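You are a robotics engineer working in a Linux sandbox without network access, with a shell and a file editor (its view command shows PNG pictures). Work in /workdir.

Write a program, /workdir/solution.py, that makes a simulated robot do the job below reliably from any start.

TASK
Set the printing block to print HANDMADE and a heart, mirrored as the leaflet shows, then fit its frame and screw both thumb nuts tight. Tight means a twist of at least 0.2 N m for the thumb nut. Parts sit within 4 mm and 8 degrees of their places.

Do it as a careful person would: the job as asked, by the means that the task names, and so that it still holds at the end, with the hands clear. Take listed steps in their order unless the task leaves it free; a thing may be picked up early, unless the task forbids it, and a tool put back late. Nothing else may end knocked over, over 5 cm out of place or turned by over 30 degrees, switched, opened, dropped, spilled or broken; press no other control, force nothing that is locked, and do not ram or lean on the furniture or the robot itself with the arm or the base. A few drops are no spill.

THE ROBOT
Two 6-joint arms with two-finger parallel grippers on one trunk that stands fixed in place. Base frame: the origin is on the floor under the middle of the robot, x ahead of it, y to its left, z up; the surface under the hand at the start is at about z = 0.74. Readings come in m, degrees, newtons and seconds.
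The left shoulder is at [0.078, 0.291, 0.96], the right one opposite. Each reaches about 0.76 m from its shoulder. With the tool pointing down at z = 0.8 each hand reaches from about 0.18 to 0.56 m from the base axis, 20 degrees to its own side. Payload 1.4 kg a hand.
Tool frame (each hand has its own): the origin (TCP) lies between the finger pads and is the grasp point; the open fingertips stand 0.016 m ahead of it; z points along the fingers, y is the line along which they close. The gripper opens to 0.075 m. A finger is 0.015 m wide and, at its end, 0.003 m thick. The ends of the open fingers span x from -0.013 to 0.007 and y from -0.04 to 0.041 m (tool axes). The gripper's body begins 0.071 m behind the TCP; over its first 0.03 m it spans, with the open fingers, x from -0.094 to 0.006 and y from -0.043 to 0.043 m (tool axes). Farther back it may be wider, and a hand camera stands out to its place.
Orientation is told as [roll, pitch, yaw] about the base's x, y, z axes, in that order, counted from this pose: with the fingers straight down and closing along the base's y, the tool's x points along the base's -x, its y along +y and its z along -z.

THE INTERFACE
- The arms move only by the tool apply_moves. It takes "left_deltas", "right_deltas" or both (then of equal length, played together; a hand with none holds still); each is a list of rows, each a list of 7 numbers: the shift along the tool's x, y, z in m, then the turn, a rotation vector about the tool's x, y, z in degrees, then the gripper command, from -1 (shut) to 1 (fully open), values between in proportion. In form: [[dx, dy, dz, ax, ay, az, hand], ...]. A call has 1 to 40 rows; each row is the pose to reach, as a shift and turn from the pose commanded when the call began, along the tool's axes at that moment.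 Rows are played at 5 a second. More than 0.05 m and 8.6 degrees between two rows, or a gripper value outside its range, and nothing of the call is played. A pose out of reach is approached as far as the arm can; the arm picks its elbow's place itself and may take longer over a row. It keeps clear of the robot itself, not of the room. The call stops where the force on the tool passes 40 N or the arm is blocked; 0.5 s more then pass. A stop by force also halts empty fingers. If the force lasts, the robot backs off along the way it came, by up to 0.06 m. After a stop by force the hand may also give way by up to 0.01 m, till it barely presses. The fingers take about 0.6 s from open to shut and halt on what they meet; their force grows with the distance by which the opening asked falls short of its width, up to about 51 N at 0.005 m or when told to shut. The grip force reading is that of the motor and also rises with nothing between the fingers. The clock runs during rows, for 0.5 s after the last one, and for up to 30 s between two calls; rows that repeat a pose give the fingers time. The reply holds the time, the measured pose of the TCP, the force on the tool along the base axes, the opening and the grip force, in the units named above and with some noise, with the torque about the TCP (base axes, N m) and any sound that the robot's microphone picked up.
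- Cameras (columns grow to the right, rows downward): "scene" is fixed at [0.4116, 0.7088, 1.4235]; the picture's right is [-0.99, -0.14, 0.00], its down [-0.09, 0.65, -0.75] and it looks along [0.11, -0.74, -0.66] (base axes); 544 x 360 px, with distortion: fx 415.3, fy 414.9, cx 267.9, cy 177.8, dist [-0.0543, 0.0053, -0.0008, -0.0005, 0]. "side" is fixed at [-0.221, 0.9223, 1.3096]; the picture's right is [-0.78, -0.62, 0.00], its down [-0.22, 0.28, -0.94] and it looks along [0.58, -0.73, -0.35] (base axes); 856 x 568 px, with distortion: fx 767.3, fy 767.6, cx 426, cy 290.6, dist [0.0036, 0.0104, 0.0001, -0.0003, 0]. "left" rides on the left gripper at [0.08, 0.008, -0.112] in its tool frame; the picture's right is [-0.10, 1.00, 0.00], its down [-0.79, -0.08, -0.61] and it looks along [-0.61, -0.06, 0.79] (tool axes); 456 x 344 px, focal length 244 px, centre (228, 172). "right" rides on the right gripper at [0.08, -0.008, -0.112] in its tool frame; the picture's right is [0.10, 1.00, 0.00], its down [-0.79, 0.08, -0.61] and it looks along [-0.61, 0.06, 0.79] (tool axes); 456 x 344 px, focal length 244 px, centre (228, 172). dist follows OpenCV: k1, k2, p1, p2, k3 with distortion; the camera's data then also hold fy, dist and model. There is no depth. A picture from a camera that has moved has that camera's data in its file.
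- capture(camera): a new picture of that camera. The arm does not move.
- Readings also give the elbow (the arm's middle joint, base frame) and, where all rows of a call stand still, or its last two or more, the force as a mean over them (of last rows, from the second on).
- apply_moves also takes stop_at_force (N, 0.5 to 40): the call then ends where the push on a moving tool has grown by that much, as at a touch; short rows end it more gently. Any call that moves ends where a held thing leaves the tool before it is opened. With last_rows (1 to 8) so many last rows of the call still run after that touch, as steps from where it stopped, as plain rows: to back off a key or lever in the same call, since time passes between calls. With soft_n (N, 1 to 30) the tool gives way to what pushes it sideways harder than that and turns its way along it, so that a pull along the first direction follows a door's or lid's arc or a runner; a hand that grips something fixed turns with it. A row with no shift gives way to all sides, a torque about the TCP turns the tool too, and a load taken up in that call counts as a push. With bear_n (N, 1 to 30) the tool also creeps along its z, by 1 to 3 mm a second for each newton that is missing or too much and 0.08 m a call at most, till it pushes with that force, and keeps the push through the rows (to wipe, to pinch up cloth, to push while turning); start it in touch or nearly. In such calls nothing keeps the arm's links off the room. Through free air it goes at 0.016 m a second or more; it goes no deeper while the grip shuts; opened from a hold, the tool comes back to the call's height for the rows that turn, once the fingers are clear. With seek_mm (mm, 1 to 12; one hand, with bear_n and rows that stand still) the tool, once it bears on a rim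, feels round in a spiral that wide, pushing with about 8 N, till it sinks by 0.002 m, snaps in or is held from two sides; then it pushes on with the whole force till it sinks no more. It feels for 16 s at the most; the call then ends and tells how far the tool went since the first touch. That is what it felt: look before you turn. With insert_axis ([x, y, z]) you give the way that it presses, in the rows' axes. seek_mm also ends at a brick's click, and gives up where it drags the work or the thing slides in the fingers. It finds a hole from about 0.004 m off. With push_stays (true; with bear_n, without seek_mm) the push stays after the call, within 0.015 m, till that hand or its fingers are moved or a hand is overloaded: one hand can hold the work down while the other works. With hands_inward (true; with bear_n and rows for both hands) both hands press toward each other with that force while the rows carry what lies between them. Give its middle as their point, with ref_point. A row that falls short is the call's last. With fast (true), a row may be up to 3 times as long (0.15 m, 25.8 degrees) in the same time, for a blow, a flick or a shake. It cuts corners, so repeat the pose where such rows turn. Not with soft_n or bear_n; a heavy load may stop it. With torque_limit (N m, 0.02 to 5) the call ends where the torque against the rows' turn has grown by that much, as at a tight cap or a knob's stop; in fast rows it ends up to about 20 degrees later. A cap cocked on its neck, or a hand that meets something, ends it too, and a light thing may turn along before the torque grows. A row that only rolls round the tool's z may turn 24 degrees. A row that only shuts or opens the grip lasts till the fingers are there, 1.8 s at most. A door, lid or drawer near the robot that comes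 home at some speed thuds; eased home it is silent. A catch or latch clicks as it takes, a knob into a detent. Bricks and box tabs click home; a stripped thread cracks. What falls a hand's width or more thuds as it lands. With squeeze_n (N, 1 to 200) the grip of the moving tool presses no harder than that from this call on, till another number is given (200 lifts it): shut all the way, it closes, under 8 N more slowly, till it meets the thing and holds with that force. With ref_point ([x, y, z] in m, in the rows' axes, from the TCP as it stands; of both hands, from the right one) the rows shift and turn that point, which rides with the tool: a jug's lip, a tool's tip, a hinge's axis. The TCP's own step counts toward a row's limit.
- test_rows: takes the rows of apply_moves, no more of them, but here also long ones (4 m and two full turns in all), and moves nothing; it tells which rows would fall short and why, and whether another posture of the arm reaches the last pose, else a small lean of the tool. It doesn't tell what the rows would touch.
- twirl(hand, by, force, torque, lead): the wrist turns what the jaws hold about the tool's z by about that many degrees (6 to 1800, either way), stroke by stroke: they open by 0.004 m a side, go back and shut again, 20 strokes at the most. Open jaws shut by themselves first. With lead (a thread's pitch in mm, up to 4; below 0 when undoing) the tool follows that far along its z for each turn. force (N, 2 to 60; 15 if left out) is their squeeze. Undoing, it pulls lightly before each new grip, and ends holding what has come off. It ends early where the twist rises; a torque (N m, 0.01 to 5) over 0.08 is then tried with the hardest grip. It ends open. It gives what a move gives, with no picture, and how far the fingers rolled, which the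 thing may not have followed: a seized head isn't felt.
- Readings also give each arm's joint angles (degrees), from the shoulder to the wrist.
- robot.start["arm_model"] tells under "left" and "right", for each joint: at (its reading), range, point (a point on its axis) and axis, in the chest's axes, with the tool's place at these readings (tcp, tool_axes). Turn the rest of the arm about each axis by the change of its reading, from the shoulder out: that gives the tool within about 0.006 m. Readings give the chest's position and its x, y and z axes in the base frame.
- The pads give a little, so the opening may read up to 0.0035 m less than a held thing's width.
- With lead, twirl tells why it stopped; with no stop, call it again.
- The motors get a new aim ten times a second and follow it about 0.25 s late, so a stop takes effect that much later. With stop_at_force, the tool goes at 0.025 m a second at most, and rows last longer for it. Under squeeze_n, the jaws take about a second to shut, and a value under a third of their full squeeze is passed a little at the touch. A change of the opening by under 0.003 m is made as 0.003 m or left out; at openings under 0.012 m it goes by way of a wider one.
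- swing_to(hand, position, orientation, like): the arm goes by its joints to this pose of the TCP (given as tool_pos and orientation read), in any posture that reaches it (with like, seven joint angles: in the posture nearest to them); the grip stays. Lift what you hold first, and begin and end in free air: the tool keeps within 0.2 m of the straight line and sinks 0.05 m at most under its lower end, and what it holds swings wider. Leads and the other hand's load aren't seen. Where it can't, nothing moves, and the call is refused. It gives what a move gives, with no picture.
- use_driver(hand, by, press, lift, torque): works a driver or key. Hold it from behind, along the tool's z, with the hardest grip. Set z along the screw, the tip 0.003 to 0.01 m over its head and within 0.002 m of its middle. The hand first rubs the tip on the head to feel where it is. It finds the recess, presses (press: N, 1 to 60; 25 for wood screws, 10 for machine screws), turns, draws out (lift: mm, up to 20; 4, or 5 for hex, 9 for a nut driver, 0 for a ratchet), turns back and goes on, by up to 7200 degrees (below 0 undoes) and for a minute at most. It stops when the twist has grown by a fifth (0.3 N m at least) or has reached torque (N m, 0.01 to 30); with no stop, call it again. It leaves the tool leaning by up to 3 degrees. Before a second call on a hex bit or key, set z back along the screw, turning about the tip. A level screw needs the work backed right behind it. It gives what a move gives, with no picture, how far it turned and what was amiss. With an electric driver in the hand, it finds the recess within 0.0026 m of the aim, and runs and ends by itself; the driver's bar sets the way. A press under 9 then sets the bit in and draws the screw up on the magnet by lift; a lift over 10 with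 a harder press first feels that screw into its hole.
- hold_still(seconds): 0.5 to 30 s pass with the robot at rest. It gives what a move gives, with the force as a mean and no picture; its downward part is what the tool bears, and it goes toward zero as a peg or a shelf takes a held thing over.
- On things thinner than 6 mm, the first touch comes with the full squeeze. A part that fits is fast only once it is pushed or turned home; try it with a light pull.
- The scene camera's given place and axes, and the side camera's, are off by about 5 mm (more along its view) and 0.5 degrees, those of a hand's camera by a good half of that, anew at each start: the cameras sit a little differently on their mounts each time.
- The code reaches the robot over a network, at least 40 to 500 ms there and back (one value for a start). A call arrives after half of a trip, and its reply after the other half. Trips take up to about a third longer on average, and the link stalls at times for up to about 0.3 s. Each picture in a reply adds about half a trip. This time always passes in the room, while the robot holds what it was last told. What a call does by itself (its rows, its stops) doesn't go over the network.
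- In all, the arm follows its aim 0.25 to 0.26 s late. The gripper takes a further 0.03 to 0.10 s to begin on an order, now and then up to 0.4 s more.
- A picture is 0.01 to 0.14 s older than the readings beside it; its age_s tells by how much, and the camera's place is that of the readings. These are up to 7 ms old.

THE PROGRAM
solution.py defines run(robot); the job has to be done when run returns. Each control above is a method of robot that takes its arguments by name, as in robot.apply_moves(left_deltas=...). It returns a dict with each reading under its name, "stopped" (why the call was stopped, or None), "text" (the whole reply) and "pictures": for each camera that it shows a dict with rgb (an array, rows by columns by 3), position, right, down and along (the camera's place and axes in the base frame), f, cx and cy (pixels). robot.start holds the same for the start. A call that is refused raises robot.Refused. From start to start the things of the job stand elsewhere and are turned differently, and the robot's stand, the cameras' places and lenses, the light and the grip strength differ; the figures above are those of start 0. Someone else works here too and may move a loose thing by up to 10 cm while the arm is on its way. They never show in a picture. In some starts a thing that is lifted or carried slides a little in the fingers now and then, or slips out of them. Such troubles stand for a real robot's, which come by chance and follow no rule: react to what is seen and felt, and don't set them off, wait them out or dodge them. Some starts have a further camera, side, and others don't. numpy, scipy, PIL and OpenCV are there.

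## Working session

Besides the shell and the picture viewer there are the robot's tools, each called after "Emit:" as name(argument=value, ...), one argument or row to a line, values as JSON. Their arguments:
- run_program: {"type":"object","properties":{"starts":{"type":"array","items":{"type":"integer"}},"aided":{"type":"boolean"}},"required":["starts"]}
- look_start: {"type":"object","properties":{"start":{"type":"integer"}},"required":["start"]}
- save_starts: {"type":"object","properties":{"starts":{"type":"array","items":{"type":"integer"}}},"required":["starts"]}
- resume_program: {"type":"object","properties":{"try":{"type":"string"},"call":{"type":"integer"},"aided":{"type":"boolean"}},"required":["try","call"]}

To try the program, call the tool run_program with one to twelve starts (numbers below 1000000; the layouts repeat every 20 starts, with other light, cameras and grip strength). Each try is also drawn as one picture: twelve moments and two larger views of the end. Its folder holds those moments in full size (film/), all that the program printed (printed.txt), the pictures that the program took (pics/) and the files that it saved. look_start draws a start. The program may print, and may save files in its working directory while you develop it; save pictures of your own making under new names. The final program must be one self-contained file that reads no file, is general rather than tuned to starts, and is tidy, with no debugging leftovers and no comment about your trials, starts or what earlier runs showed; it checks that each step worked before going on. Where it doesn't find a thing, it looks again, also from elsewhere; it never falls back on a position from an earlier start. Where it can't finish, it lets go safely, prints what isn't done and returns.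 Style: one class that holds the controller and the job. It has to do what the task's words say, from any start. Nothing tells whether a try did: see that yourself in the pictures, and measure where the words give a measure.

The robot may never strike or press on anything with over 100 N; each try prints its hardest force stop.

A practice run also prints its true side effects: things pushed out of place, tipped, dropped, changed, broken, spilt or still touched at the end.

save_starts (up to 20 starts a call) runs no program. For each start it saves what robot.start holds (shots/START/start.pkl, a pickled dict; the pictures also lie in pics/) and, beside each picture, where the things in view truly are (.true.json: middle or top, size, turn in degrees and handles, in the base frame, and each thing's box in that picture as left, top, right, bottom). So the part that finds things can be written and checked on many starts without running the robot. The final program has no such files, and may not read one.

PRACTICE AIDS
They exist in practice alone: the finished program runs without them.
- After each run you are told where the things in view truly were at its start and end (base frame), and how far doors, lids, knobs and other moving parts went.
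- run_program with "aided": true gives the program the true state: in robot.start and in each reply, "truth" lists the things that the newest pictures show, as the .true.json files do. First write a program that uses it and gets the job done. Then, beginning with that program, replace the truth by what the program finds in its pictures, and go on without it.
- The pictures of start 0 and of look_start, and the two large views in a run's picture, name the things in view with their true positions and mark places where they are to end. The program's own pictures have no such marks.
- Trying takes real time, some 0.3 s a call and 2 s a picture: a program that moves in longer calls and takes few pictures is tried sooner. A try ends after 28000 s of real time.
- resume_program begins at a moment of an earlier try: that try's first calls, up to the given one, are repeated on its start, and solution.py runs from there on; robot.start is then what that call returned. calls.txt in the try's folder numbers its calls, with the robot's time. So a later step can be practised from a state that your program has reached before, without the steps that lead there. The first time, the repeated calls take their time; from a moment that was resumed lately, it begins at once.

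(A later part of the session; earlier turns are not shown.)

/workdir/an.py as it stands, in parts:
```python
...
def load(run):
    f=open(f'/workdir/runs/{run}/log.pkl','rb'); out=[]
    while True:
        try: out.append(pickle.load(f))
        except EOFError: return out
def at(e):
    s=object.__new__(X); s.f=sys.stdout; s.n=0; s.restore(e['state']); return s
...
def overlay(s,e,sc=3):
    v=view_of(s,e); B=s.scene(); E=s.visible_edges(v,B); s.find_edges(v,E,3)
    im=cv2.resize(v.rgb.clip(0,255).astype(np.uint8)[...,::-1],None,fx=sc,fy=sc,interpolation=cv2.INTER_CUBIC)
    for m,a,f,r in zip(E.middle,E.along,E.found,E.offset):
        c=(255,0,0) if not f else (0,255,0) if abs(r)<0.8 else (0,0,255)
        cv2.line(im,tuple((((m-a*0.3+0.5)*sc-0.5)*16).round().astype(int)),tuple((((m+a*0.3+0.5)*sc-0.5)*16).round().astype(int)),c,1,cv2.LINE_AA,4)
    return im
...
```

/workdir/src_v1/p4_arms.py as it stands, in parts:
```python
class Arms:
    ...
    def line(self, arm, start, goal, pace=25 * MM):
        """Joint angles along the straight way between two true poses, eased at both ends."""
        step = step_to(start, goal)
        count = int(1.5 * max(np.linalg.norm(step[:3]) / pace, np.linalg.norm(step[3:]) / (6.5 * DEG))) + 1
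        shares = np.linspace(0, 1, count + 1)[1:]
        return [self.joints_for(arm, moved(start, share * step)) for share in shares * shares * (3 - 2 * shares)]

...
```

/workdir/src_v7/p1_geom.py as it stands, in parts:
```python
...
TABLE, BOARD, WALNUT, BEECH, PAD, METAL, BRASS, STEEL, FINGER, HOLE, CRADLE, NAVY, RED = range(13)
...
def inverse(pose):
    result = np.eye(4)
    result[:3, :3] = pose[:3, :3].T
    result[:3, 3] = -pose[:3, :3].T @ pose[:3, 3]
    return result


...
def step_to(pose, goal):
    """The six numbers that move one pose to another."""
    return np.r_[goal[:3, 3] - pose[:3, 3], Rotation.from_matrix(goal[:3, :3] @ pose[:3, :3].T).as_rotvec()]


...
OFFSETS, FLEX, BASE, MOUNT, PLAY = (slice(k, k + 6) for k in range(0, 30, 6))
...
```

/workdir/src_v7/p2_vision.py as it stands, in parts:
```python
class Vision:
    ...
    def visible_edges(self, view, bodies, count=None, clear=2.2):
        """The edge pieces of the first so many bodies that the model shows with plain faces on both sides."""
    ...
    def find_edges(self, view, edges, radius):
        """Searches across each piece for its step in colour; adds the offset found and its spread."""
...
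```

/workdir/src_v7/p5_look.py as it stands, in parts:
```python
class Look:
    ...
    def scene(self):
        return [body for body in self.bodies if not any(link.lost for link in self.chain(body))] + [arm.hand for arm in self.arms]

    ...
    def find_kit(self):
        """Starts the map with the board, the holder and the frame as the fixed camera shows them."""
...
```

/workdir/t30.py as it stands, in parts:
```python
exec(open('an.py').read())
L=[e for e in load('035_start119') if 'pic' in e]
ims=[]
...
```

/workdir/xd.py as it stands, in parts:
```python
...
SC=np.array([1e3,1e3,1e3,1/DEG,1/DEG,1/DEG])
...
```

View /workdir/tmp/o.png

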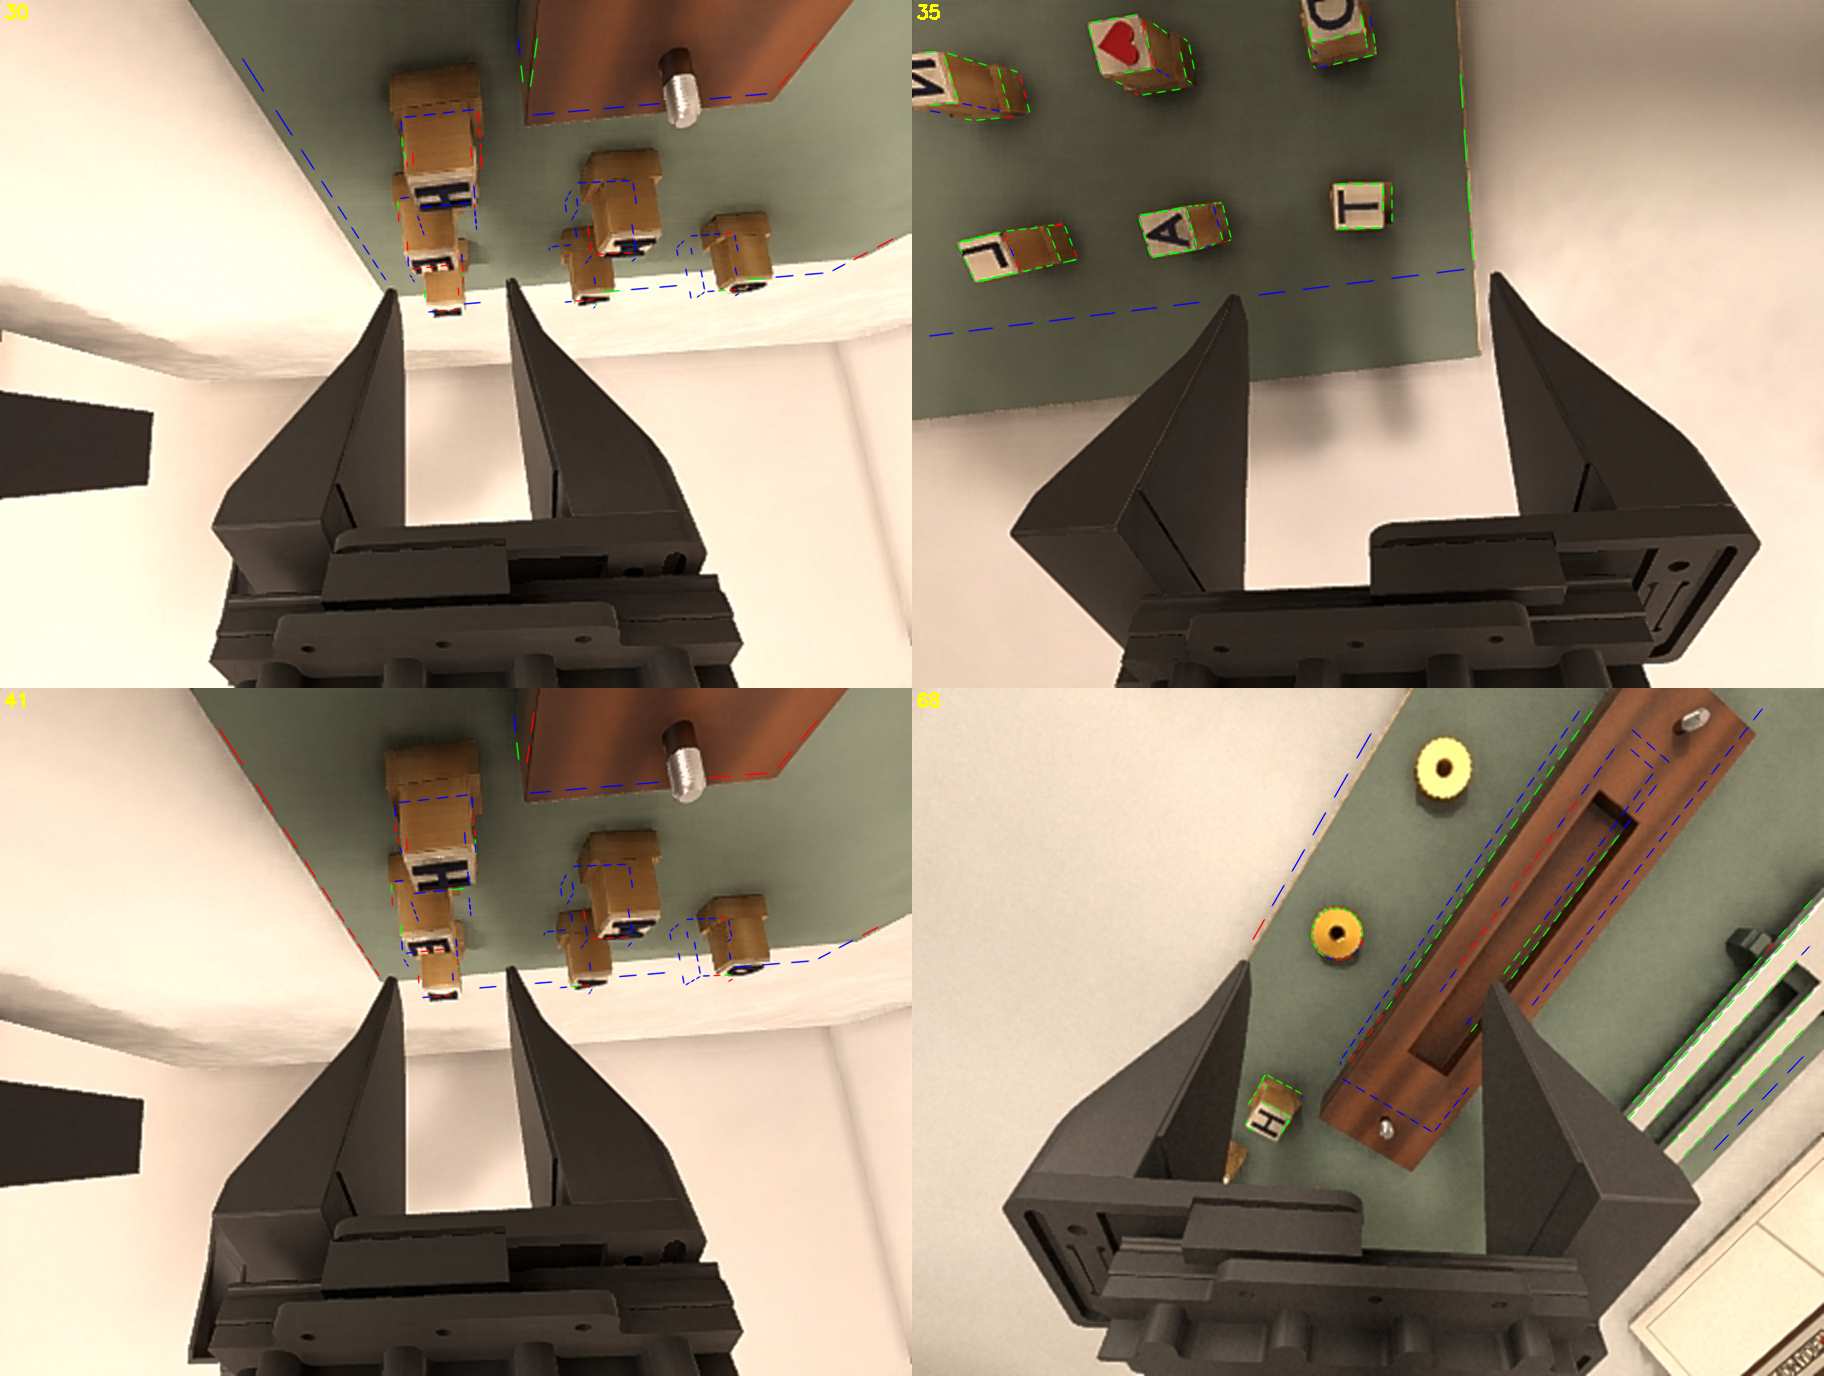

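```bash
cd /workdir && ls runs/035_start119/pics | head; tail -30 runs/035_start119/printed.txt | cut -c1-300; cat > t31.py <<'E'
exec(open('an.py').read())
L=[e for e in load('035_start119') if 'pic' in e]
ims=[]
for e in L[:6]:
    s=at(e)
    print(e['n'],[(b.kind,(step_to(np.eye(4),b.pose)*SC).round(1)[[0,1,5]]) for b in s.bodies[:3]],[ (a.errors[BASE]*SC).round(1) for a in s.arms])
    im=overlay(s,e,2); im=cv2.resize(im,None,fx=.7,fy=.7,interpolation=cv2.INTER_AREA); cv2.putText(im,str(e['n']),(4,18),0,0.6,(0,255,255),2); ims.append(im)
cv2.imwrite('tmp/o.png',np.vstack([np.hstack(ims[i:i+3]) for i in range(0,6,3)]))
E
OMP_NUM_THREADS=1 python3 t31.py
```

```text
000_left.json
000_left.png
000_right.json
000_right.png
000_scene.json
000_scene.png
000_side.json
000_side.png
004_left.json
004_left.png
An attempt to set the H in place 1 failed: the block is not seen where it should be.
An attempt to set the H in place 1 failed: the block is not seen where it should be.
An attempt to set the H in place 1 failed: the block is not seen where it should be.
An attempt to set the H in place 1 failed: the block is not seen where it should be.
An attempt to set the H in place 1 failed: the block is not seen where it should be.
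An attempt to set the H in place 1 failed: the block is not seen where it should be.
An attempt to set the H in place 1 failed: the block is not seen where it should be.
An attempt to set the H in place 1 failed: the block is not seen where it should be.
An attempt to set the H in place 1 failed: the block is not seen where it should be.
An attempt to set the H in place 1 failed: the block is not seen where it should be.
An attempt to set the H in place 1 failed: the block is not seen where it should be.
Not done: set the H in place 1; set the A in place 2; set the N in place 3; set the D in place 4; set the M in place 5; set the A in place 6; set the D in place 7; set the E in place 8; set the heart in place 9; check the row; fit the frame; press the frame down; set the left nut on its stud; set th
calls 156 pics 62 cpu 82
3 [('board', array([543.9, -16.2,   2.7])), ('holder', array([497.4,  25.5,   2.8])), ('frame', array([632.4,  32.1,   2.8]))] [array([ 8.3, -1. ,  2.3,  0. ,  0.2, -0. ]), array([0., 0., 0., 0., 0., 0.])]
5 [('board', array([544.2, -16.1,   2.7])), ('holder', array([497.2,  25.5,   2.7])), ('frame', array([632.5,  32.3,   2.7]))] [array([ 8.3,  0.1,  2.1,  0.1,  0.2, -0. ]), array([0., 0., 0., 0., 0., 0.])]
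7 [('board', array([544.4, -16.1,   2.7])), ('holder', array([497.3,  25.7,   2.8])), ('frame', array([632.5,  32.4,   2.7]))] [array([ 9.6,  3.3,  2.6,  0. ,  0.2, -0.1]), array([0., 0., 0., 0., 0., 0.])]
10 [('board', array([544.2, -14.1,   3.3])), ('holder', array([497.7,  25. ,   1.6])), ('frame', array([632. ,  32.7,   2.9]))] [array([ 9.6,  3.3,  2.6,  0. ,  0.2, -0.1]), array([ 0.6, -3.5,  1.3, -0.1, -0.1, -0.2])]
12 [('board', array([544.1, -13.1,   3.7])), ('holder', array([498.5,  25.3,   1.7])), ('frame', array([631.8,  33. ,   3. ]))] [array([ 9.6,  3.3,  2.6,  0. ,  0.2, -0.1]), array([-5.8, -6.6,  0.7, -0.7,  0.3, -0.5])]
14 [('board', array([544.2, -13.3,   3.7])), ('holder', array([498.5,  25.3,   1.7])), ('frame', array([633.5,   1.8,   3.1]))] [array([ 9.6,  3.3,  2.6,  0. ,  0.2, -0.1]), array([-4.1, -6.4,  2.7, -0.8,  0.2, -0.5])]
```

View /workdir/tmp/o.png

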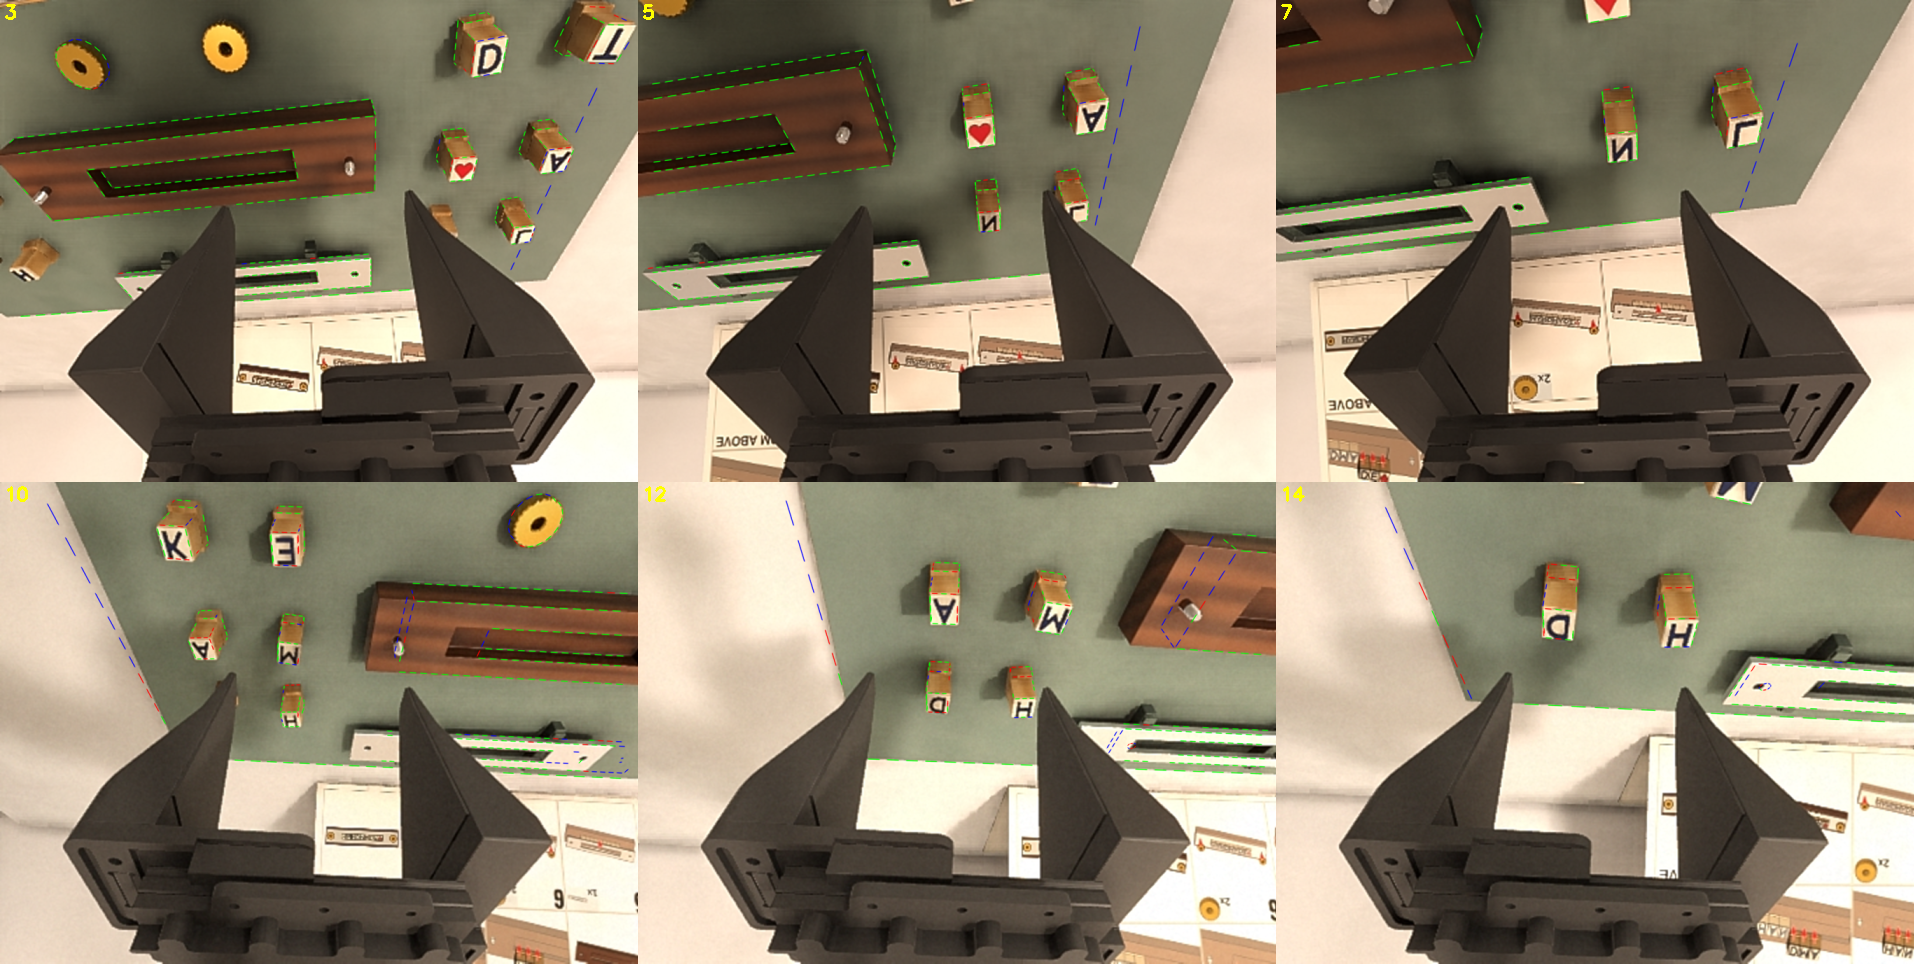

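Emit:
save_starts(
  starts=[119],
)

```text
shots/119: start.pkl, pics/000_scene.true.json, pics/000_right.true.json, pics/000_left.true.json, pics/000_side.true.json
```

```bash
cd /workdir && cat fake.py | head -70; cat shots/119/pics/000_scene.true.json | head -c 2500; ls shots
```

```text
"""Local stand-in for the robot: python3 fake.py START [hook.py]. Ray-cast pictures, joint offsets, attach-on-grip physics."""
import sys,pickle,json,os,time,numpy as np,cv2
from scipy.spatial.transform import Rotation
S={}; exec(compile(open('/workdir/solution.py').read(),'solution.py','exec'),S); globals().update({k:v for k,v in S.items() if not k.startswith('__')})
LAY=[('H',80,-185,6),('M',10,-185,-4),('E',-60,-185,183),('D',80,-245,177),('A',10,-245,3),('K',-60,-245,0),('N',80,185,-3),('heart',10,185,180),('D',-60,185,4),('L',80,245,5),('A',10,245,2),('T',-60,245,-6)]
class Fake:
    class Refused(Exception): pass
    def __init__(s,n):
        s.start=st=pickle.load(open(f'/workdir/shots/{n}/start.pkl','rb')); s.rng=np.random.default_rng(n)
        V=s.V=object.__new__(PrintingBlockSetter); V.robot=s; s.arms={h:V.make_arm(h) for h in('left','right')}; s.calls=s.pics=0; s.t=0; s.hook=None; s.worst={}
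        t=[t for t in json.load(open(f'/workdir/shots/{n}/pics/000_scene.true.json'))['things'] if t['name']=='type holder'][0]
        W=shift(*t['centre'][:2])@turn(0,0,(t['yaw']+90)*DEG); b=V.make_body
        s.B=[b('board',W@shift(.045)),b('cradle',W@shift(.135)),b('holder',W),b('frame',W@shift(.135,0,.012)),b('nut',W@shift(-.073,.044)),b('nut',W@shift(-.073,-.044))]
        for l,x,y,a in LAY: s.B.append(b('block',W@shift(x*MM,y*MM)@turn(0,0,a*DEG))); s.B[-1].letter=l
        for a in s.arms.values():
            a.off=s.rng.normal(size=6)*np.array([.5,.8,.8,2,1,1])*DEG; a.nominal_mount=a.mount; a.mount=shift(*s.rng.normal(size=3)*2*MM)@a.mount; a.cmd=V.forward(a,a.joints)[0]; a.opening=.075; s.put(a,a.cmd)
        st['pictures']['scene']=s.capture('scene')['pictures']['scene']
    def put(s,a,pose):
        q=s.V.solve(a,pose)
        if s.V.room(a,q)<-10*DEG or q[2]<0 or np.any(np.delete(np.minimum(q-a.limits[:,0],a.limits[:,1]-q),2)<0): print('FAKE out of reach',a.name,(q/DEG).round())
        a.drag=np.clip(a.drag+(q-a.joints)/(.1*DEG),-1,1); a.joints=q; a.read=s.V.forward(a,q)[0]; a.hand.pose=s.V.forward(a,q+a.off-BACKLASH*a.drag)[0]; a.hand.shape=hand_shape(round(a.opening/MM))
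    def reply(s):
        r=dict(stopped=None,text='',clock=s.t,pictures={})
        for h,a in s.arms.items():
            r[h+'_tool_pos']=list((a.read[:3,3]+[0,0,.748]).round(4)); r[h+'_orientation']=list(Rotation.from_matrix(a.read[:3,:3]@DOWN[:3,:3].T).as_euler('xyz',degrees=True).round(1))
            r[h+'_opening']=a.opening; r[h+'_grip_force']=20*(a.held is not None); r[h+'_contact_force']=r[h+'_mean force']=[0,0,0]; r[h+'_ft_torque']=[0,0,0]
        return r
    def jaw(s,a,w):
        if a.held is not None and w>a.opening+.001:
            b=a.held; P=s.V.place_of(b); b.parent=None; a.held=None; k=np.argmax(abs(P[2,:3])); up=P[:3,k]*np.sign(P[2,k]); c=np.cross(up,[0,0,1])
            P=moved(P,np.r_[0,0,0,c/max(np.linalg.norm(c),1e-9)*np.arccos(min(1,up[2]))]); l=apply(inverse(s.B[2].pose),P[:3,3]); on=abs(l[0])<.03 and abs(l[1])<.128
            z={'block':.012 if abs(l[0])<.002 else .024,'frame':.024,'nut':.037}[b.kind] if on else 0; dz=z-apply(P,b.shape.corners)[:,2].min()
            print('FAKE release',b.kind,b.letter,'at',(l*1e3).round(1),'drop %.1f tilt %.1f'%(-dz*1e3,np.arccos(min(1,up[2]))/DEG)); b.pose=shift(0,0,dz)@P
        if a.held is None and w<a.opening:
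            for b in s.B[3:]:
                P=inverse(a.hand.pose)@s.V.place_of(b); g=apply(inverse(P),grid([-.004,0,.004],np.linspace(-a.opening/2,a.opening/2,80),[3*MM,8*MM,13*MM]))
                hit=np.any([np.all(g@p.planes[:,:3].T+p.planes[:,3]<0,1) for p in b.shape.parts],0)
                if hit.sum()>20 and b.parent is None:
                    y=apply(P,g[hit])[:,1]
                    if np.ptp(y)>w:
                        if b.kind=='block':
                            k=np.argmax(abs(P[1,:3])); ax=P[:3,k]*np.sign(P[1,k]); P=moved(P,np.r_[0,0,0,np.cross(ax,[0,1,0])]); P=shift(0,-apply(P,[0,0,.024])[1])@P
                        else: P=shift(0,-(y.max()+y.min())/2)@P
                        b.pose=P; b.parent=a.hand; a.held=b; a.opening=np.ptp(y); break
        if a.held is None: a.opening=w
    def touch(s,a):
        for who in [a.hand]+([a.held] if a.held else []):
            pts=apply(s.V.place_of(who),np.vstack([who.shape.corners,who.shape.pieces.mean(1)]))
            d={'ground':pts[:,2].min()}
            for b in s.B[1:]:
                if b is not a.held and np.linalg.norm(s.V.place_of(b)[:3,3]-a.hand.pose[:3,3])<.25:
                    g=apply(inverse(s.V.place_of(b)),pts); d[b.kind+str(b.letter)]=min((g@p.planes[:,:3].T+p.planes[:,3]).max(1).min() for p in b.shape.parts)
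            for k,x in d.items():
                if x<-.0025 and s.worst.get((who.kind,k))!=s.calls: s.worst[who.kind,k]=s.calls; print('FAKE hit call',s.calls,a.name,who.kind,k,round(x*1e3,1))
    def apply_moves(s,**kw):
        s.calls+=1
        for h,a in s.arms.items():
            rows=kw.get(h+'_deltas')
            if rows:
                assert len(rows)<=40; last=np.eye(4)
                for r in rows:
                    T=moved(np.eye(4),np.r_[r[:3],np.array(r[3:6])*DEG]); d=step_to(last,T); last=T; assert -1<=r[6]<=1
                    assert np.linalg.norm(d[:3])<=.05 and np.linalg.norm(d[3:])<=8.6*DEG*(3 if kw.get('fast') else 1),('row too long',d)
                    q0=s.V.solve(a,a.cmd@T); q=np.clip(a.joints,q0-FRICTION,q0+FRICTION); s.put(a,s.V.forward(a,q)[0]); s.jaw(a,(r[6]+1)/2*.075); s.touch(a)
                a.cmd=a.cmd@T; s.t+=len(rows)*.2+.5; s.put(a,a.read)
        if s.hook: s.hook(s)
        return s.reply()
    def hold_still(s,seconds): return s.reply()
    def capture(s,camera):
        s.pics+=1; s.calls+=s.pics>1; V=s.V; P=dict(s.start['pictures'][camera]); P.pop('dist',None)
{"time_s": 0.0, "things": [{"name": "type holder", "centre": [0.485, 0.025, 0.768], "size": [0.256, 0.06, 0.039], "yaw": -87.0, "tilt": 0, "foot_top_z": [0.748, 0.787], "box": [233, 157, 304, 264]}, {"name": "letter h block", "centre": [0.574, -0.156, 0.766], "size": [0.016, 0.024, 0.036], "yaw": -81.0, "tilt": 0, "foot_top_z": [0.748, 0.784], "box": [259, 129, 271, 146]}, {"name": "letter a block", "centre": [0.484, 0.27, 0.766], "size": [0.016, 0.024, 0.036], "yaw": -85.0, "tilt": 0, "foot_top_z": [0.748, 0.784], "box": [208, 297, 226, 319]}, {"name": "letter n block", "centre": [0.557, 0.214, 0.766], "size": [0.016, 0.024, 0.036], "yaw": -90.0, "tilt": 0, "foot_top_z":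 [0.748, 0.784], "box": [186, 257, 203, 277]}, {"name": "letter d block", "centre": [0.417, 0.207, 0.766], "size": [0.016, 0.024, 0.036], "yaw": -83.0, "tilt": 0, "foot_top_z": [0.748, 0.784], "box": [261, 280, 277, 300]}, {"name": "letter m block", "centre": [0.504, -0.159, 0.766], "size": [0.016, 0.024, 0.036], "yaw": -91.0, "tilt": 0, "foot_top_z": [0.748, 0.784], "box": [288, 136, 301, 152]}, {"name": "letter a block", "centre": [0.507, -0.219, 0.766], "size": [0.016, 0.024, 0.036], "yaw": -84.0, "tilt": 0, "foot_top_z": [0.748, 0.784], "box": [297, 121, 303, 136]}, {"name": "letter d block", "centre": [0.577, -0.216, 0.766], "size": [0.016, 0.024, 0.036], "yaw": 90.0, "tilt": 0, "foot_top_z": [0.748, 0.784], "box": [268, 114, 280, 131]}, {"name": "letter e block", "centre": [0.434, -0.162, 0.766], "size": [0.016, 0.024, 0.036], "yaw": 96.0, "tilt": 0, "foot_top_z": [0.748, 0.784], "box": [319, 146, 331, 159]}, {"name": "heart block", "centre": [0.487, 0.211, 0.766], "size": [0.016, 0.024, 0.036], "yaw": 93.0, "tilt": 0, "foot_top_z": [0.748, 0.784], "box": [223, 268, 239, 289]}, {"name": "locking frame", "centre": [0.62, 0.031, 0.763], "size": [0.252, 0.044, 0.006], "yaw": -87.0, "tilt": 0, "foot_top_z": [0.76, 0.766], "box": [170, 146, 242, 237]}, {"name": "thumb nut", "centre": [0.411, 0.066, 0.754], "size": [0.025, 0.025, 0.012], "yaw": -87.0, "tilt": 0, "foot_top_z": [0.748, 0.76], "box": [294, 227, 308, 241]}, {"name": "thumb nut", "centre": [0.415, -0.022, 0.754], "size": [0.025, 0.025, 0.012], "yaw": -87.0, "tilt": 0, "foot_top_z": [0.748, 0.76], "box": [307, 195, 320, 208]}, {"name": "letter t block", "centre": [0.414, 0.267, 0.766], "size": [0.016, 0.024, 0.036], "yaw": -93.0, "tilt": 0, "foot_top_z": [0.748, 0.784], "box": [248, 310, 266, 333]}, {"name": "letter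 k block", "c0
1
10
11
119
12
13
14
15
16
17
18
19
2
3
4
5
6
7
8
9
```

View /workdir/shots/119/pics/000_scene.png

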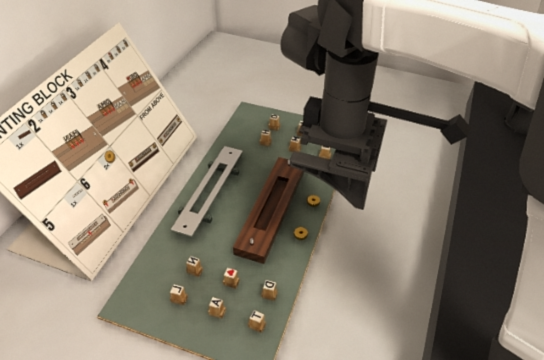

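```bash
cd /workdir && cat > t32.py <<'E'
exec(open('an.py').read())
import glob
class R:
    Refused=Exception
    def __init__(s,n): s.start=pickle.load(open(f'shots/{n}/start.pkl','rb'))
class Y(PrintingBlockSetter):
    def add_large_body(s,view,kind):
        r=super().add_large_body(view,kind); s.view=view
        if kind=='board': s.b0=s.board.pose
        return r
for n in (sys.argv[1:] or sorted(map(int,[p.split('/')[1] for p in glob.glob('shots/*')]))):
    s=Y(R(n)); s.find_kit()
    print(n,'first',(step_to(np.eye(4),inverse(s.holder.pose)@s.b0)*SC)[[0,1,5]],'fit',(step_to(np.eye(4),inverse(s.holder.pose)@s.board.pose)*SC)[[0,1,5]],'sd',(np.sqrt(np.diag(s.board.covariance))*SC)[[0,1,5]],s.view.fitted,s.board.shown,round(s.board.agreement,2),'frame',(step_to(np.eye(4),inverse(s.holder.pose)@s.frame.pose)*SC)[[0,1,5]])
v=s.view; B=s.scene(); E=s.visible_edges(v,B); s.find_edges(v,E,3); sc=3
im=cv2.resize(v.rgb.clip(0,255).astype(np.uint8)[...,::-1],None,fx=sc,fy=sc,interpolation=cv2.INTER_CUBIC)
for m,a,f,r in zip(E.middle,E.along,E.found,E.offset):
    c=(255,0,0) if not f else (0,255,0) if abs(r)<0.8 else (0,0,255)
    cv2.line(im,tuple((((m-a*0.3+0.5)*sc-0.5)*16).round().astype(int)),tuple((((m+a*0.3+0.5)*sc-0.5)*16).round().astype(int)),c,1,cv2.LINE_AA,4)
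sc_=cv2.resize(((v.scores[...,BOARD]+1)*127).astype(np.uint8),None,fx=sc,fy=sc,interpolation=cv2.INTER_NEAREST)
cv2.imwrite('tmp/o.png',np.hstack([im[200:,200:1200],np.dstack([sc_]*3)[200:,200:1200]]))
E
OMP_NUM_THREADS=1 python3 t32.py
```

```text
0 first [39.8 20.7  0.6] fit [44.6 -0.  -0.1] sd [2.6 2.2 0.2] True 79 0.87 frame [134.6   1.    0. ]
1 first [44.1 -6.6 -0.5] fit [43.2 -2.8 -0.6] sd [3.  3.5 0.3] True 84 0.67 frame [134.9  -0.8  -0.1]
2 first [48.9  9.5 -0.2] fit [42.5 -3.6  0. ] sd [2.5 2.4 0.2] True 91 0.8 frame [133.3  -1.5  -0. ]
3 first [37.5 -4.   0.1] fit [45.8  2.6  0.2] sd [2.7 2.1 0.2] True 94 0.97 frame [134.2   1.2   0.2]
4 first [48.9  2.4  0.1] fit [42.2 -4.2 -0. ] sd [2.3 2.3 0.2] True 92 0.97 frame [132.7   0.1   0. ]
5 first [41.6 11.8  0.6] fit [45.5  3.2 -0. ] sd [2.6 1.9 0.2] True 94 1.0 frame [134.2  -0.2   0. ]
6 first [41.8 -0.8 -0.7] fit [46.5 -0.1 -0.1] sd [2.7 2.2 0.2] True 94 0.88 frame [134.9  -0.2   0.1]
7 first [42.2 -9.4 -0.5] fit [45.4  0.2  0. ] sd [2.5 2.1 0.2] True 83 0.98 frame [134.2   0.5   0.2]
8 first [52.4  3.3  0.3] fit [42.3 -4.9 -0.1] sd [2.6 2.5 0.2] True 94 0.66 frame [134.7   1.4  -0.2]
9 first [45.9 -5.1  0.1] fit [45.7 -0.4  0.1] sd [2.5 2.  0.2] True 81 1.0 frame [134.5   0.2   0.2]
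10 first [47.3 -0.2  0.9] fit [43.6 -0.1  0.2] sd [2.7 3.4 0.2] True 82 0.79 frame [134.5  -0.1  -0.2]
11 first [46.3  6.5  0.8] fit [45.2  0.8  0.1] sd [2.6 2.1 0.2] True 70 0.94 frame [134.7   0.5   0. ]
12 first [40.9  3.5 -0.3] fit [44.7  4.3  0.1] sd [2.6 1.9 0.2] True 87 0.69 frame [134.6   0.3   0.2]
13 first [46.3 13.9  0.4] fit [44.1  7.7  0. ] sd [2.9 2.1 0.2] True 94 0.5 frame [135.8  -0.4  -0. ]
14 first [46.3  2.7 -0.1] fit [45.5  3.   0.1] sd [2.4 2.  0.2] True 77 0.96 frame [134.3   0.5  -0.1]
15 first [43.4 -2.9  0.2] fit [42.9 -4.   0.1] sd [2.5 2.6 0.2] True 81 0.92 frame [133.7  -1.5   0. ]
16 first [46.3  1.1 -0.3] fit [42.6 -0.1  0.1] sd [2.4 2.9 0.2] True 89 0.72 frame [133.1  -0.8   0. ]
17 first [45.1 -1.1 -0.2] fit [45.8  3.4  0. ] sd [2.5 1.9 0.2] True 94 0.94 frame [134.    0.4   0. ]
18 first [48.1  8.5  0.3] fit [46.1  1.6 -0. ] sd [2.4 2.  0.2] True 94 0.98 frame [133.8   0.5   0.1]
19 first [48.4 -0.8 -0.1] fit [46.1  1.2  0.1] sd [2.7 3.1 0.2] True 89 0.5 frame [135.4   0.8   0.1]
119 first [ 43.  -30.9   0.4] fit [ 45.6 -30.5   0.2] sd [ 3.2 39.8  0.2] True 72 0.46 frame [134.8  -0.5   0.2]
```

View /workdir/tmp/o.png

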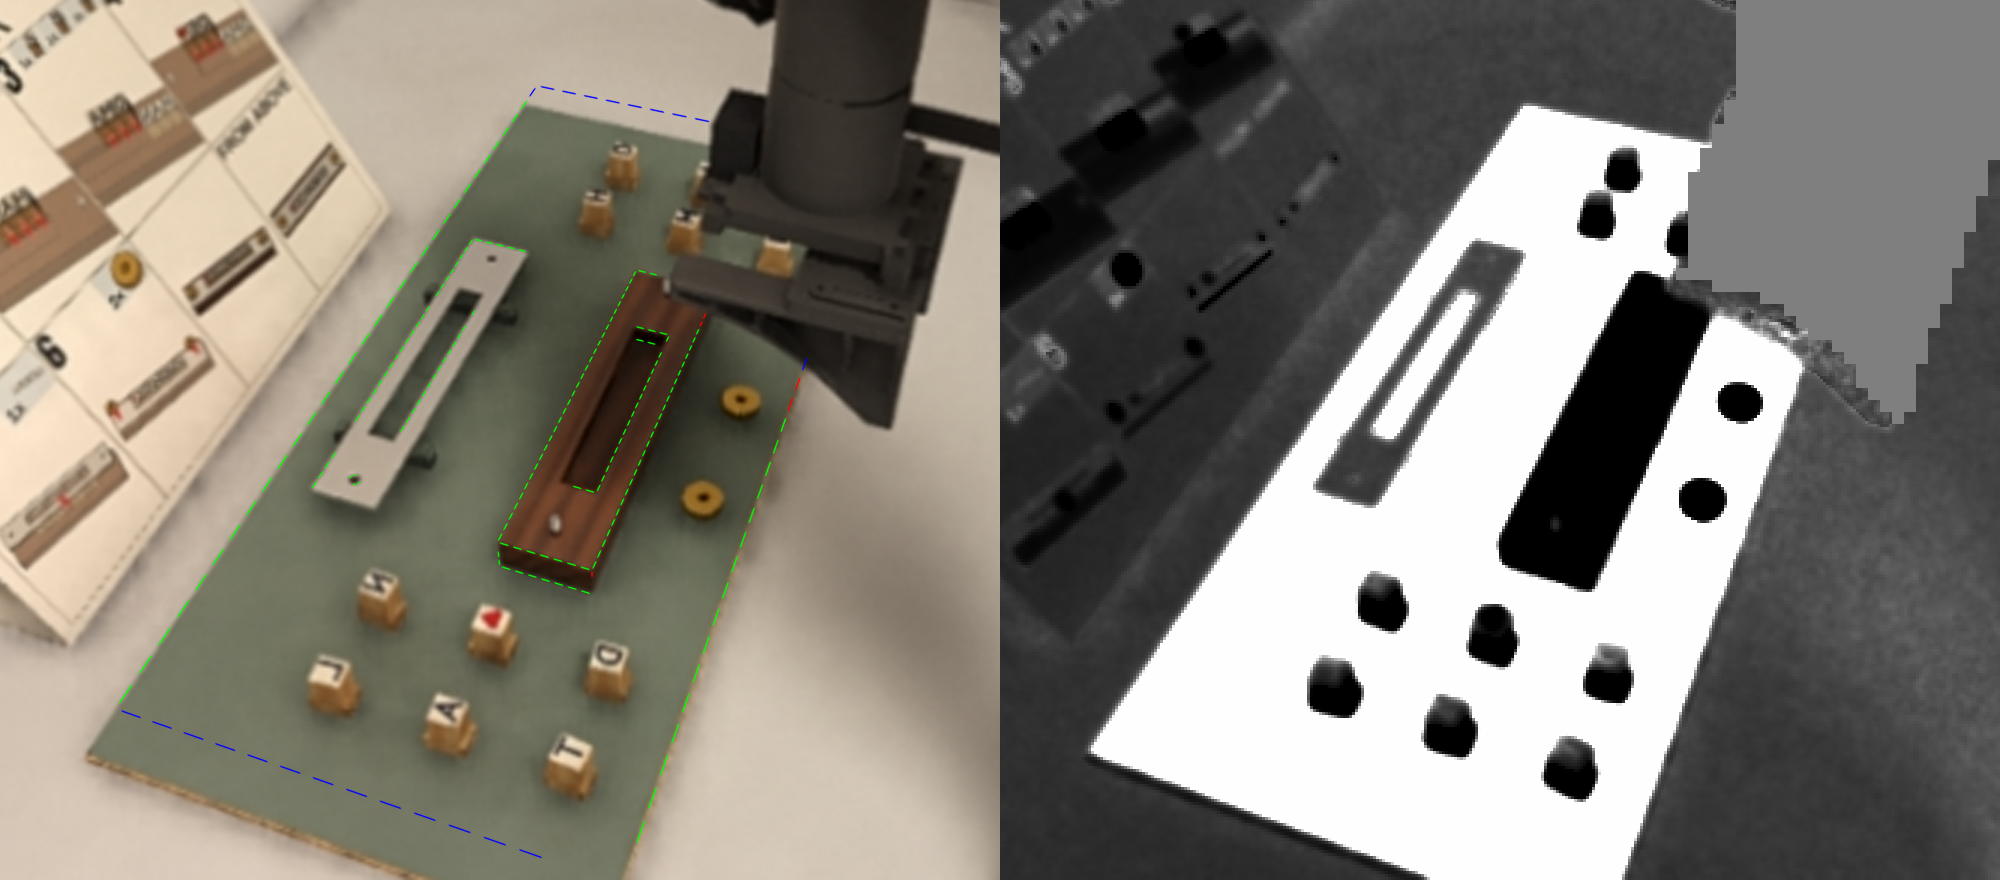

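Emit:
save_starts(
  starts=[1000,1001,1002,1003,1004,1005,1006,1007,1008,1009,1010,1011,1012,1013,1014,1015,1016,1017,1018,1019],
)

```text
shots/1000: start.pkl, pics/000_scene.true.json, pics/000_right.true.json, pics/000_left.true.json, pics/000_side.true.json
shots/1001: start.pkl, pics/000_scene.true.json, pics/000_right.true.json, pics/000_left.true.json, pics/000_side.true.json
shots/1002: start.pkl, pics/000_scene.true.json, pics/000_right.true.json, pics/000_left.true.json, pics/000_side.true.json
shots/1003: start.pkl, pics/000_scene.true.json, pics/000_right.true.json, pics/000_left.true.json, pics/000_side.true.json
shots/1004: start.pkl, pics/000_scene.true.json, pics/000_right.true.json, pics/000_left.true.json, pics/000_side.true.json
shots/1005: start.pkl, pics/000_scene.true.json, pics/000_right.true.json, pics/000_left.true.json, pics/000_side.true.json
shots/1006: start.pkl, pics/000_scene.true.json, pics/000_right.true.json, pics/000_left.true.json, pics/000_side.true.json
shots/1007: start.pkl, pics/000_scene.true.json, pics/000_right.true.json, pics/000_left.true.json, pics/000_side.true.json
shots/1008: start.pkl, pics/000_scene.true.json, pics/000_right.true.json, pics/000_left.true.json, pics/000_side.true.json
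shots/1009: start.pkl, pics/000_scene.true.json, pics/000_right.true.json, pics/000_left.true.json, pics/000_side.true.json
shots/1010: start.pkl, pics/000_scene.true.json, pics/000_right.true.json, pics/000_left.true.json, pics/000_side.true.json
shots/1011: start.pkl, pics/000_scene.true.json, pics/000_right.true.json, pics/000_left.true.json, pics/000_side.true.json
shots/1012: start.pkl, pics/000_scene.true.json, pics/000_right.true.json, pics/000_left.true.json, pics/000_side.true.json
shots/1013: start.pkl, pics/000_scene.true.json, pics/000_right.true.json, pics/000_left.true.json, pics/000_side.true.json
shots/1014: start.pkl, pics/000_scene.true.json, pics/000_right.true.json, pics/000_left.true.json, pics/000_side.true.json
shots/1015: start.pkl, pics/000_scene.true.json, pics/000_right.true.json, pics/000_left.true.json, pics/000_side.true.json
shots/1016: start.pkl, pics/000_scene.true.json, pics/000_right.true.json, pics/000_left.true.json, pics/000_side.true.json
shots/1017: start.pkl, pics/000_scene.true.json, pics/000_right.true.json, pics/000_left.true.json, pics/000_side.true.json
shots/1018: start.pkl, pics/000_scene.true.json, pics/000_right.true.json, pics/000_left.true.json, pics/000_side.true.json
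shots/1019: start.pkl, pics/000_scene.true.json, pics/000_right.true.json, pics/000_left.true.json, pics/000_side.true.json
```

Emit:
save_starts(
  starts=[1020,1021,1022,1023,1024,1025,1026,1027,1028,1029,1030,1031,1032,1033,1034,1035,1036,1037,1038,1039],
)

```text
shots/1020: start.pkl, pics/000_scene.true.json, pics/000_right.true.json, pics/000_left.true.json, pics/000_side.true.json
shots/1021: start.pkl, pics/000_scene.true.json, pics/000_right.true.json, pics/000_left.true.json, pics/000_side.true.json
shots/1022: start.pkl, pics/000_scene.true.json, pics/000_right.true.json, pics/000_left.true.json, pics/000_side.true.json
shots/1023: start.pkl, pics/000_scene.true.json, pics/000_right.true.json, pics/000_left.true.json, pics/000_side.true.json
shots/1024: start.pkl, pics/000_scene.true.json, pics/000_right.true.json, pics/000_left.true.json, pics/000_side.true.json
shots/1025: start.pkl, pics/000_scene.true.json, pics/000_right.true.json, pics/000_left.true.json, pics/000_side.true.json
shots/1026: start.pkl, pics/000_scene.true.json, pics/000_right.true.json, pics/000_left.true.json, pics/000_side.true.json
shots/1027: start.pkl, pics/000_scene.true.json, pics/000_right.true.json, pics/000_left.true.json, pics/000_side.true.json
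shots/1028: start.pkl, pics/000_scene.true.json, pics/000_right.true.json, pics/000_left.true.json, pics/000_side.true.json
shots/1029: start.pkl, pics/000_scene.true.json, pics/000_right.true.json, pics/000_left.true.json, pics/000_side.true.json
shots/1030: start.pkl, pics/000_scene.true.json, pics/000_right.true.json, pics/000_left.true.json, pics/000_side.true.json
shots/1031: start.pkl, pics/000_scene.true.json, pics/000_right.true.json, pics/000_left.true.json, pics/000_side.true.json
shots/1032: start.pkl, pics/000_scene.true.json, pics/000_right.true.json, pics/000_left.true.json, pics/000_side.true.json
shots/1033: start.pkl, pics/000_scene.true.json, pics/000_right.true.json, pics/000_left.true.json, pics/000_side.true.json
shots/1034: start.pkl, pics/000_scene.true.json, pics/000_right.true.json, pics/000_left.true.json, pics/000_side.true.json
shots/1035: start.pkl, pics/000_scene.true.json, pics/000_right.true.json, pics/000_left.true.json, pics/000_side.true.json
shots/1036: start.pkl, pics/000_scene.true.json, pics/000_right.true.json, pics/000_left.true.json, pics/000_side.true.json
shots/1037: start.pkl, pics/000_scene.true.json, pics/000_right.true.json, pics/000_left.true.json, pics/000_side.true.json
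shots/1038: start.pkl, pics/000_scene.true.json, pics/000_right.true.json, pics/000_left.true.json, pics/000_side.true.json
shots/1039: start.pkl, pics/000_scene.true.json, pics/000_right.true.json, pics/000_left.true.json, pics/000_side.true.json
```

Emit:
save_starts(
  starts=[1040,1041,1042,1043,1044,1045,1046,1047,1048,1049,1050,1051,1052,1053,1054,1055,1056,1057,1058,1059],
)

```text
shots/1040: start.pkl, pics/000_scene.true.json, pics/000_right.true.json, pics/000_left.true.json, pics/000_side.true.json
shots/1041: start.pkl, pics/000_scene.true.json, pics/000_right.true.json, pics/000_left.true.json, pics/000_side.true.json
shots/1042: start.pkl, pics/000_scene.true.json, pics/000_right.true.json, pics/000_left.true.json, pics/000_side.true.json
shots/1043: start.pkl, pics/000_scene.true.json, pics/000_right.true.json, pics/000_left.true.json, pics/000_side.true.json
shots/1044: start.pkl, pics/000_scene.true.json, pics/000_right.true.json, pics/000_left.true.json, pics/000_side.true.json
shots/1045: start.pkl, pics/000_scene.true.json, pics/000_right.true.json, pics/000_left.true.json, pics/000_side.true.json
shots/1046: start.pkl, pics/000_scene.true.json, pics/000_right.true.json, pics/000_left.true.json, pics/000_side.true.json
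shots/1047: start.pkl, pics/000_scene.true.json, pics/000_right.true.json, pics/000_left.true.json, pics/000_side.true.json
shots/1048: start.pkl, pics/000_scene.true.json, pics/000_right.true.json, pics/000_left.true.json, pics/000_side.true.json
shots/1049: start.pkl, pics/000_scene.true.json, pics/000_right.true.json, pics/000_left.true.json, pics/000_side.true.json
shots/1050: start.pkl, pics/000_scene.true.json, pics/000_right.true.json, pics/000_left.true.json, pics/000_side.true.json
shots/1051: start.pkl, pics/000_scene.true.json, pics/000_right.true.json, pics/000_left.true.json, pics/000_side.true.json
shots/1052: start.pkl, pics/000_scene.true.json, pics/000_right.true.json, pics/000_left.true.json, pics/000_side.true.json
shots/1053: start.pkl, pics/000_scene.true.json, pics/000_right.true.json, pics/000_left.true.json, pics/000_side.true.json
shots/1054: start.pkl, pics/000_scene.true.json, pics/000_right.true.json, pics/000_left.true.json, pics/000_side.true.json
shots/1055: start.pkl, pics/000_scene.true.json, pics/000_right.true.json, pics/000_left.true.json, pics/000_side.true.json
shots/1056: start.pkl, pics/000_scene.true.json, pics/000_right.true.json, pics/000_left.true.json, pics/000_side.true.json
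shots/1057: start.pkl, pics/000_scene.true.json, pics/000_right.true.json, pics/000_left.true.json, pics/000_side.true.json
shots/1058: start.pkl, pics/000_scene.true.json, pics/000_right.true.json, pics/000_left.true.json, pics/000_side.true.json
shots/1059: start.pkl, pics/000_scene.true.json, pics/000_right.true.json, pics/000_left.true.json, pics/000_side.true.json
```

Emit:
save_starts(
  starts=[1060,1061,1062,1063,1064,1065,1066,1067,1068,1069,1070,1071,1072,1073,1074,1075,1076,1077,1078,1079],
)

```text
shots/1060: start.pkl, pics/000_scene.true.json, pics/000_right.true.json, pics/000_left.true.json, pics/000_side.true.json
shots/1061: start.pkl, pics/000_scene.true.json, pics/000_right.true.json, pics/000_left.true.json, pics/000_side.true.json
shots/1062: start.pkl, pics/000_scene.true.json, pics/000_right.true.json, pics/000_left.true.json, pics/000_side.true.json
shots/1063: start.pkl, pics/000_scene.true.json, pics/000_right.true.json, pics/000_left.true.json, pics/000_side.true.json
shots/1064: start.pkl, pics/000_scene.true.json, pics/000_right.true.json, pics/000_left.true.json, pics/000_side.true.json
shots/1065: start.pkl, pics/000_scene.true.json, pics/000_right.true.json, pics/000_left.true.json, pics/000_side.true.json
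shots/1066: start.pkl, pics/000_scene.true.json, pics/000_right.true.json, pics/000_left.true.json, pics/000_side.true.json
shots/1067: start.pkl, pics/000_scene.true.json, pics/000_right.true.json, pics/000_left.true.json, pics/000_side.true.json
shots/1068: start.pkl, pics/000_scene.true.json, pics/000_right.true.json, pics/000_left.true.json, pics/000_side.true.json
shots/1069: start.pkl, pics/000_scene.true.json, pics/000_right.true.json, pics/000_left.true.json, pics/000_side.true.json
shots/1070: start.pkl, pics/000_scene.true.json, pics/000_right.true.json, pics/000_left.true.json, pics/000_side.true.json
shots/1071: start.pkl, pics/000_scene.true.json, pics/000_right.true.json, pics/000_left.true.json, pics/000_side.true.json
shots/1072: start.pkl, pics/000_scene.true.json, pics/000_right.true.json, pics/000_left.true.json, pics/000_side.true.json
shots/1073: start.pkl, pics/000_scene.true.json, pics/000_right.true.json, pics/000_left.true.json, pics/000_side.true.json
shots/1074: start.pkl, pics/000_scene.true.json, pics/000_right.true.json, pics/000_left.true.json, pics/000_side.true.json
shots/1075: start.pkl, pics/000_scene.true.json, pics/000_right.true.json, pics/000_left.true.json, pics/000_side.true.json
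shots/1076: start.pkl, pics/000_scene.true.json, pics/000_right.true.json, pics/000_left.true.json, pics/000_side.true.json
shots/1077: start.pkl, pics/000_scene.true.json, pics/000_right.true.json, pics/000_left.true.json, pics/000_side.true.json
shots/1078: start.pkl, pics/000_scene.true.json, pics/000_right.true.json, pics/000_left.true.json, pics/000_side.true.json
shots/1079: start.pkl, pics/000_scene.true.json, pics/000_right.true.json, pics/000_left.true.json, pics/000_side.true.json
```

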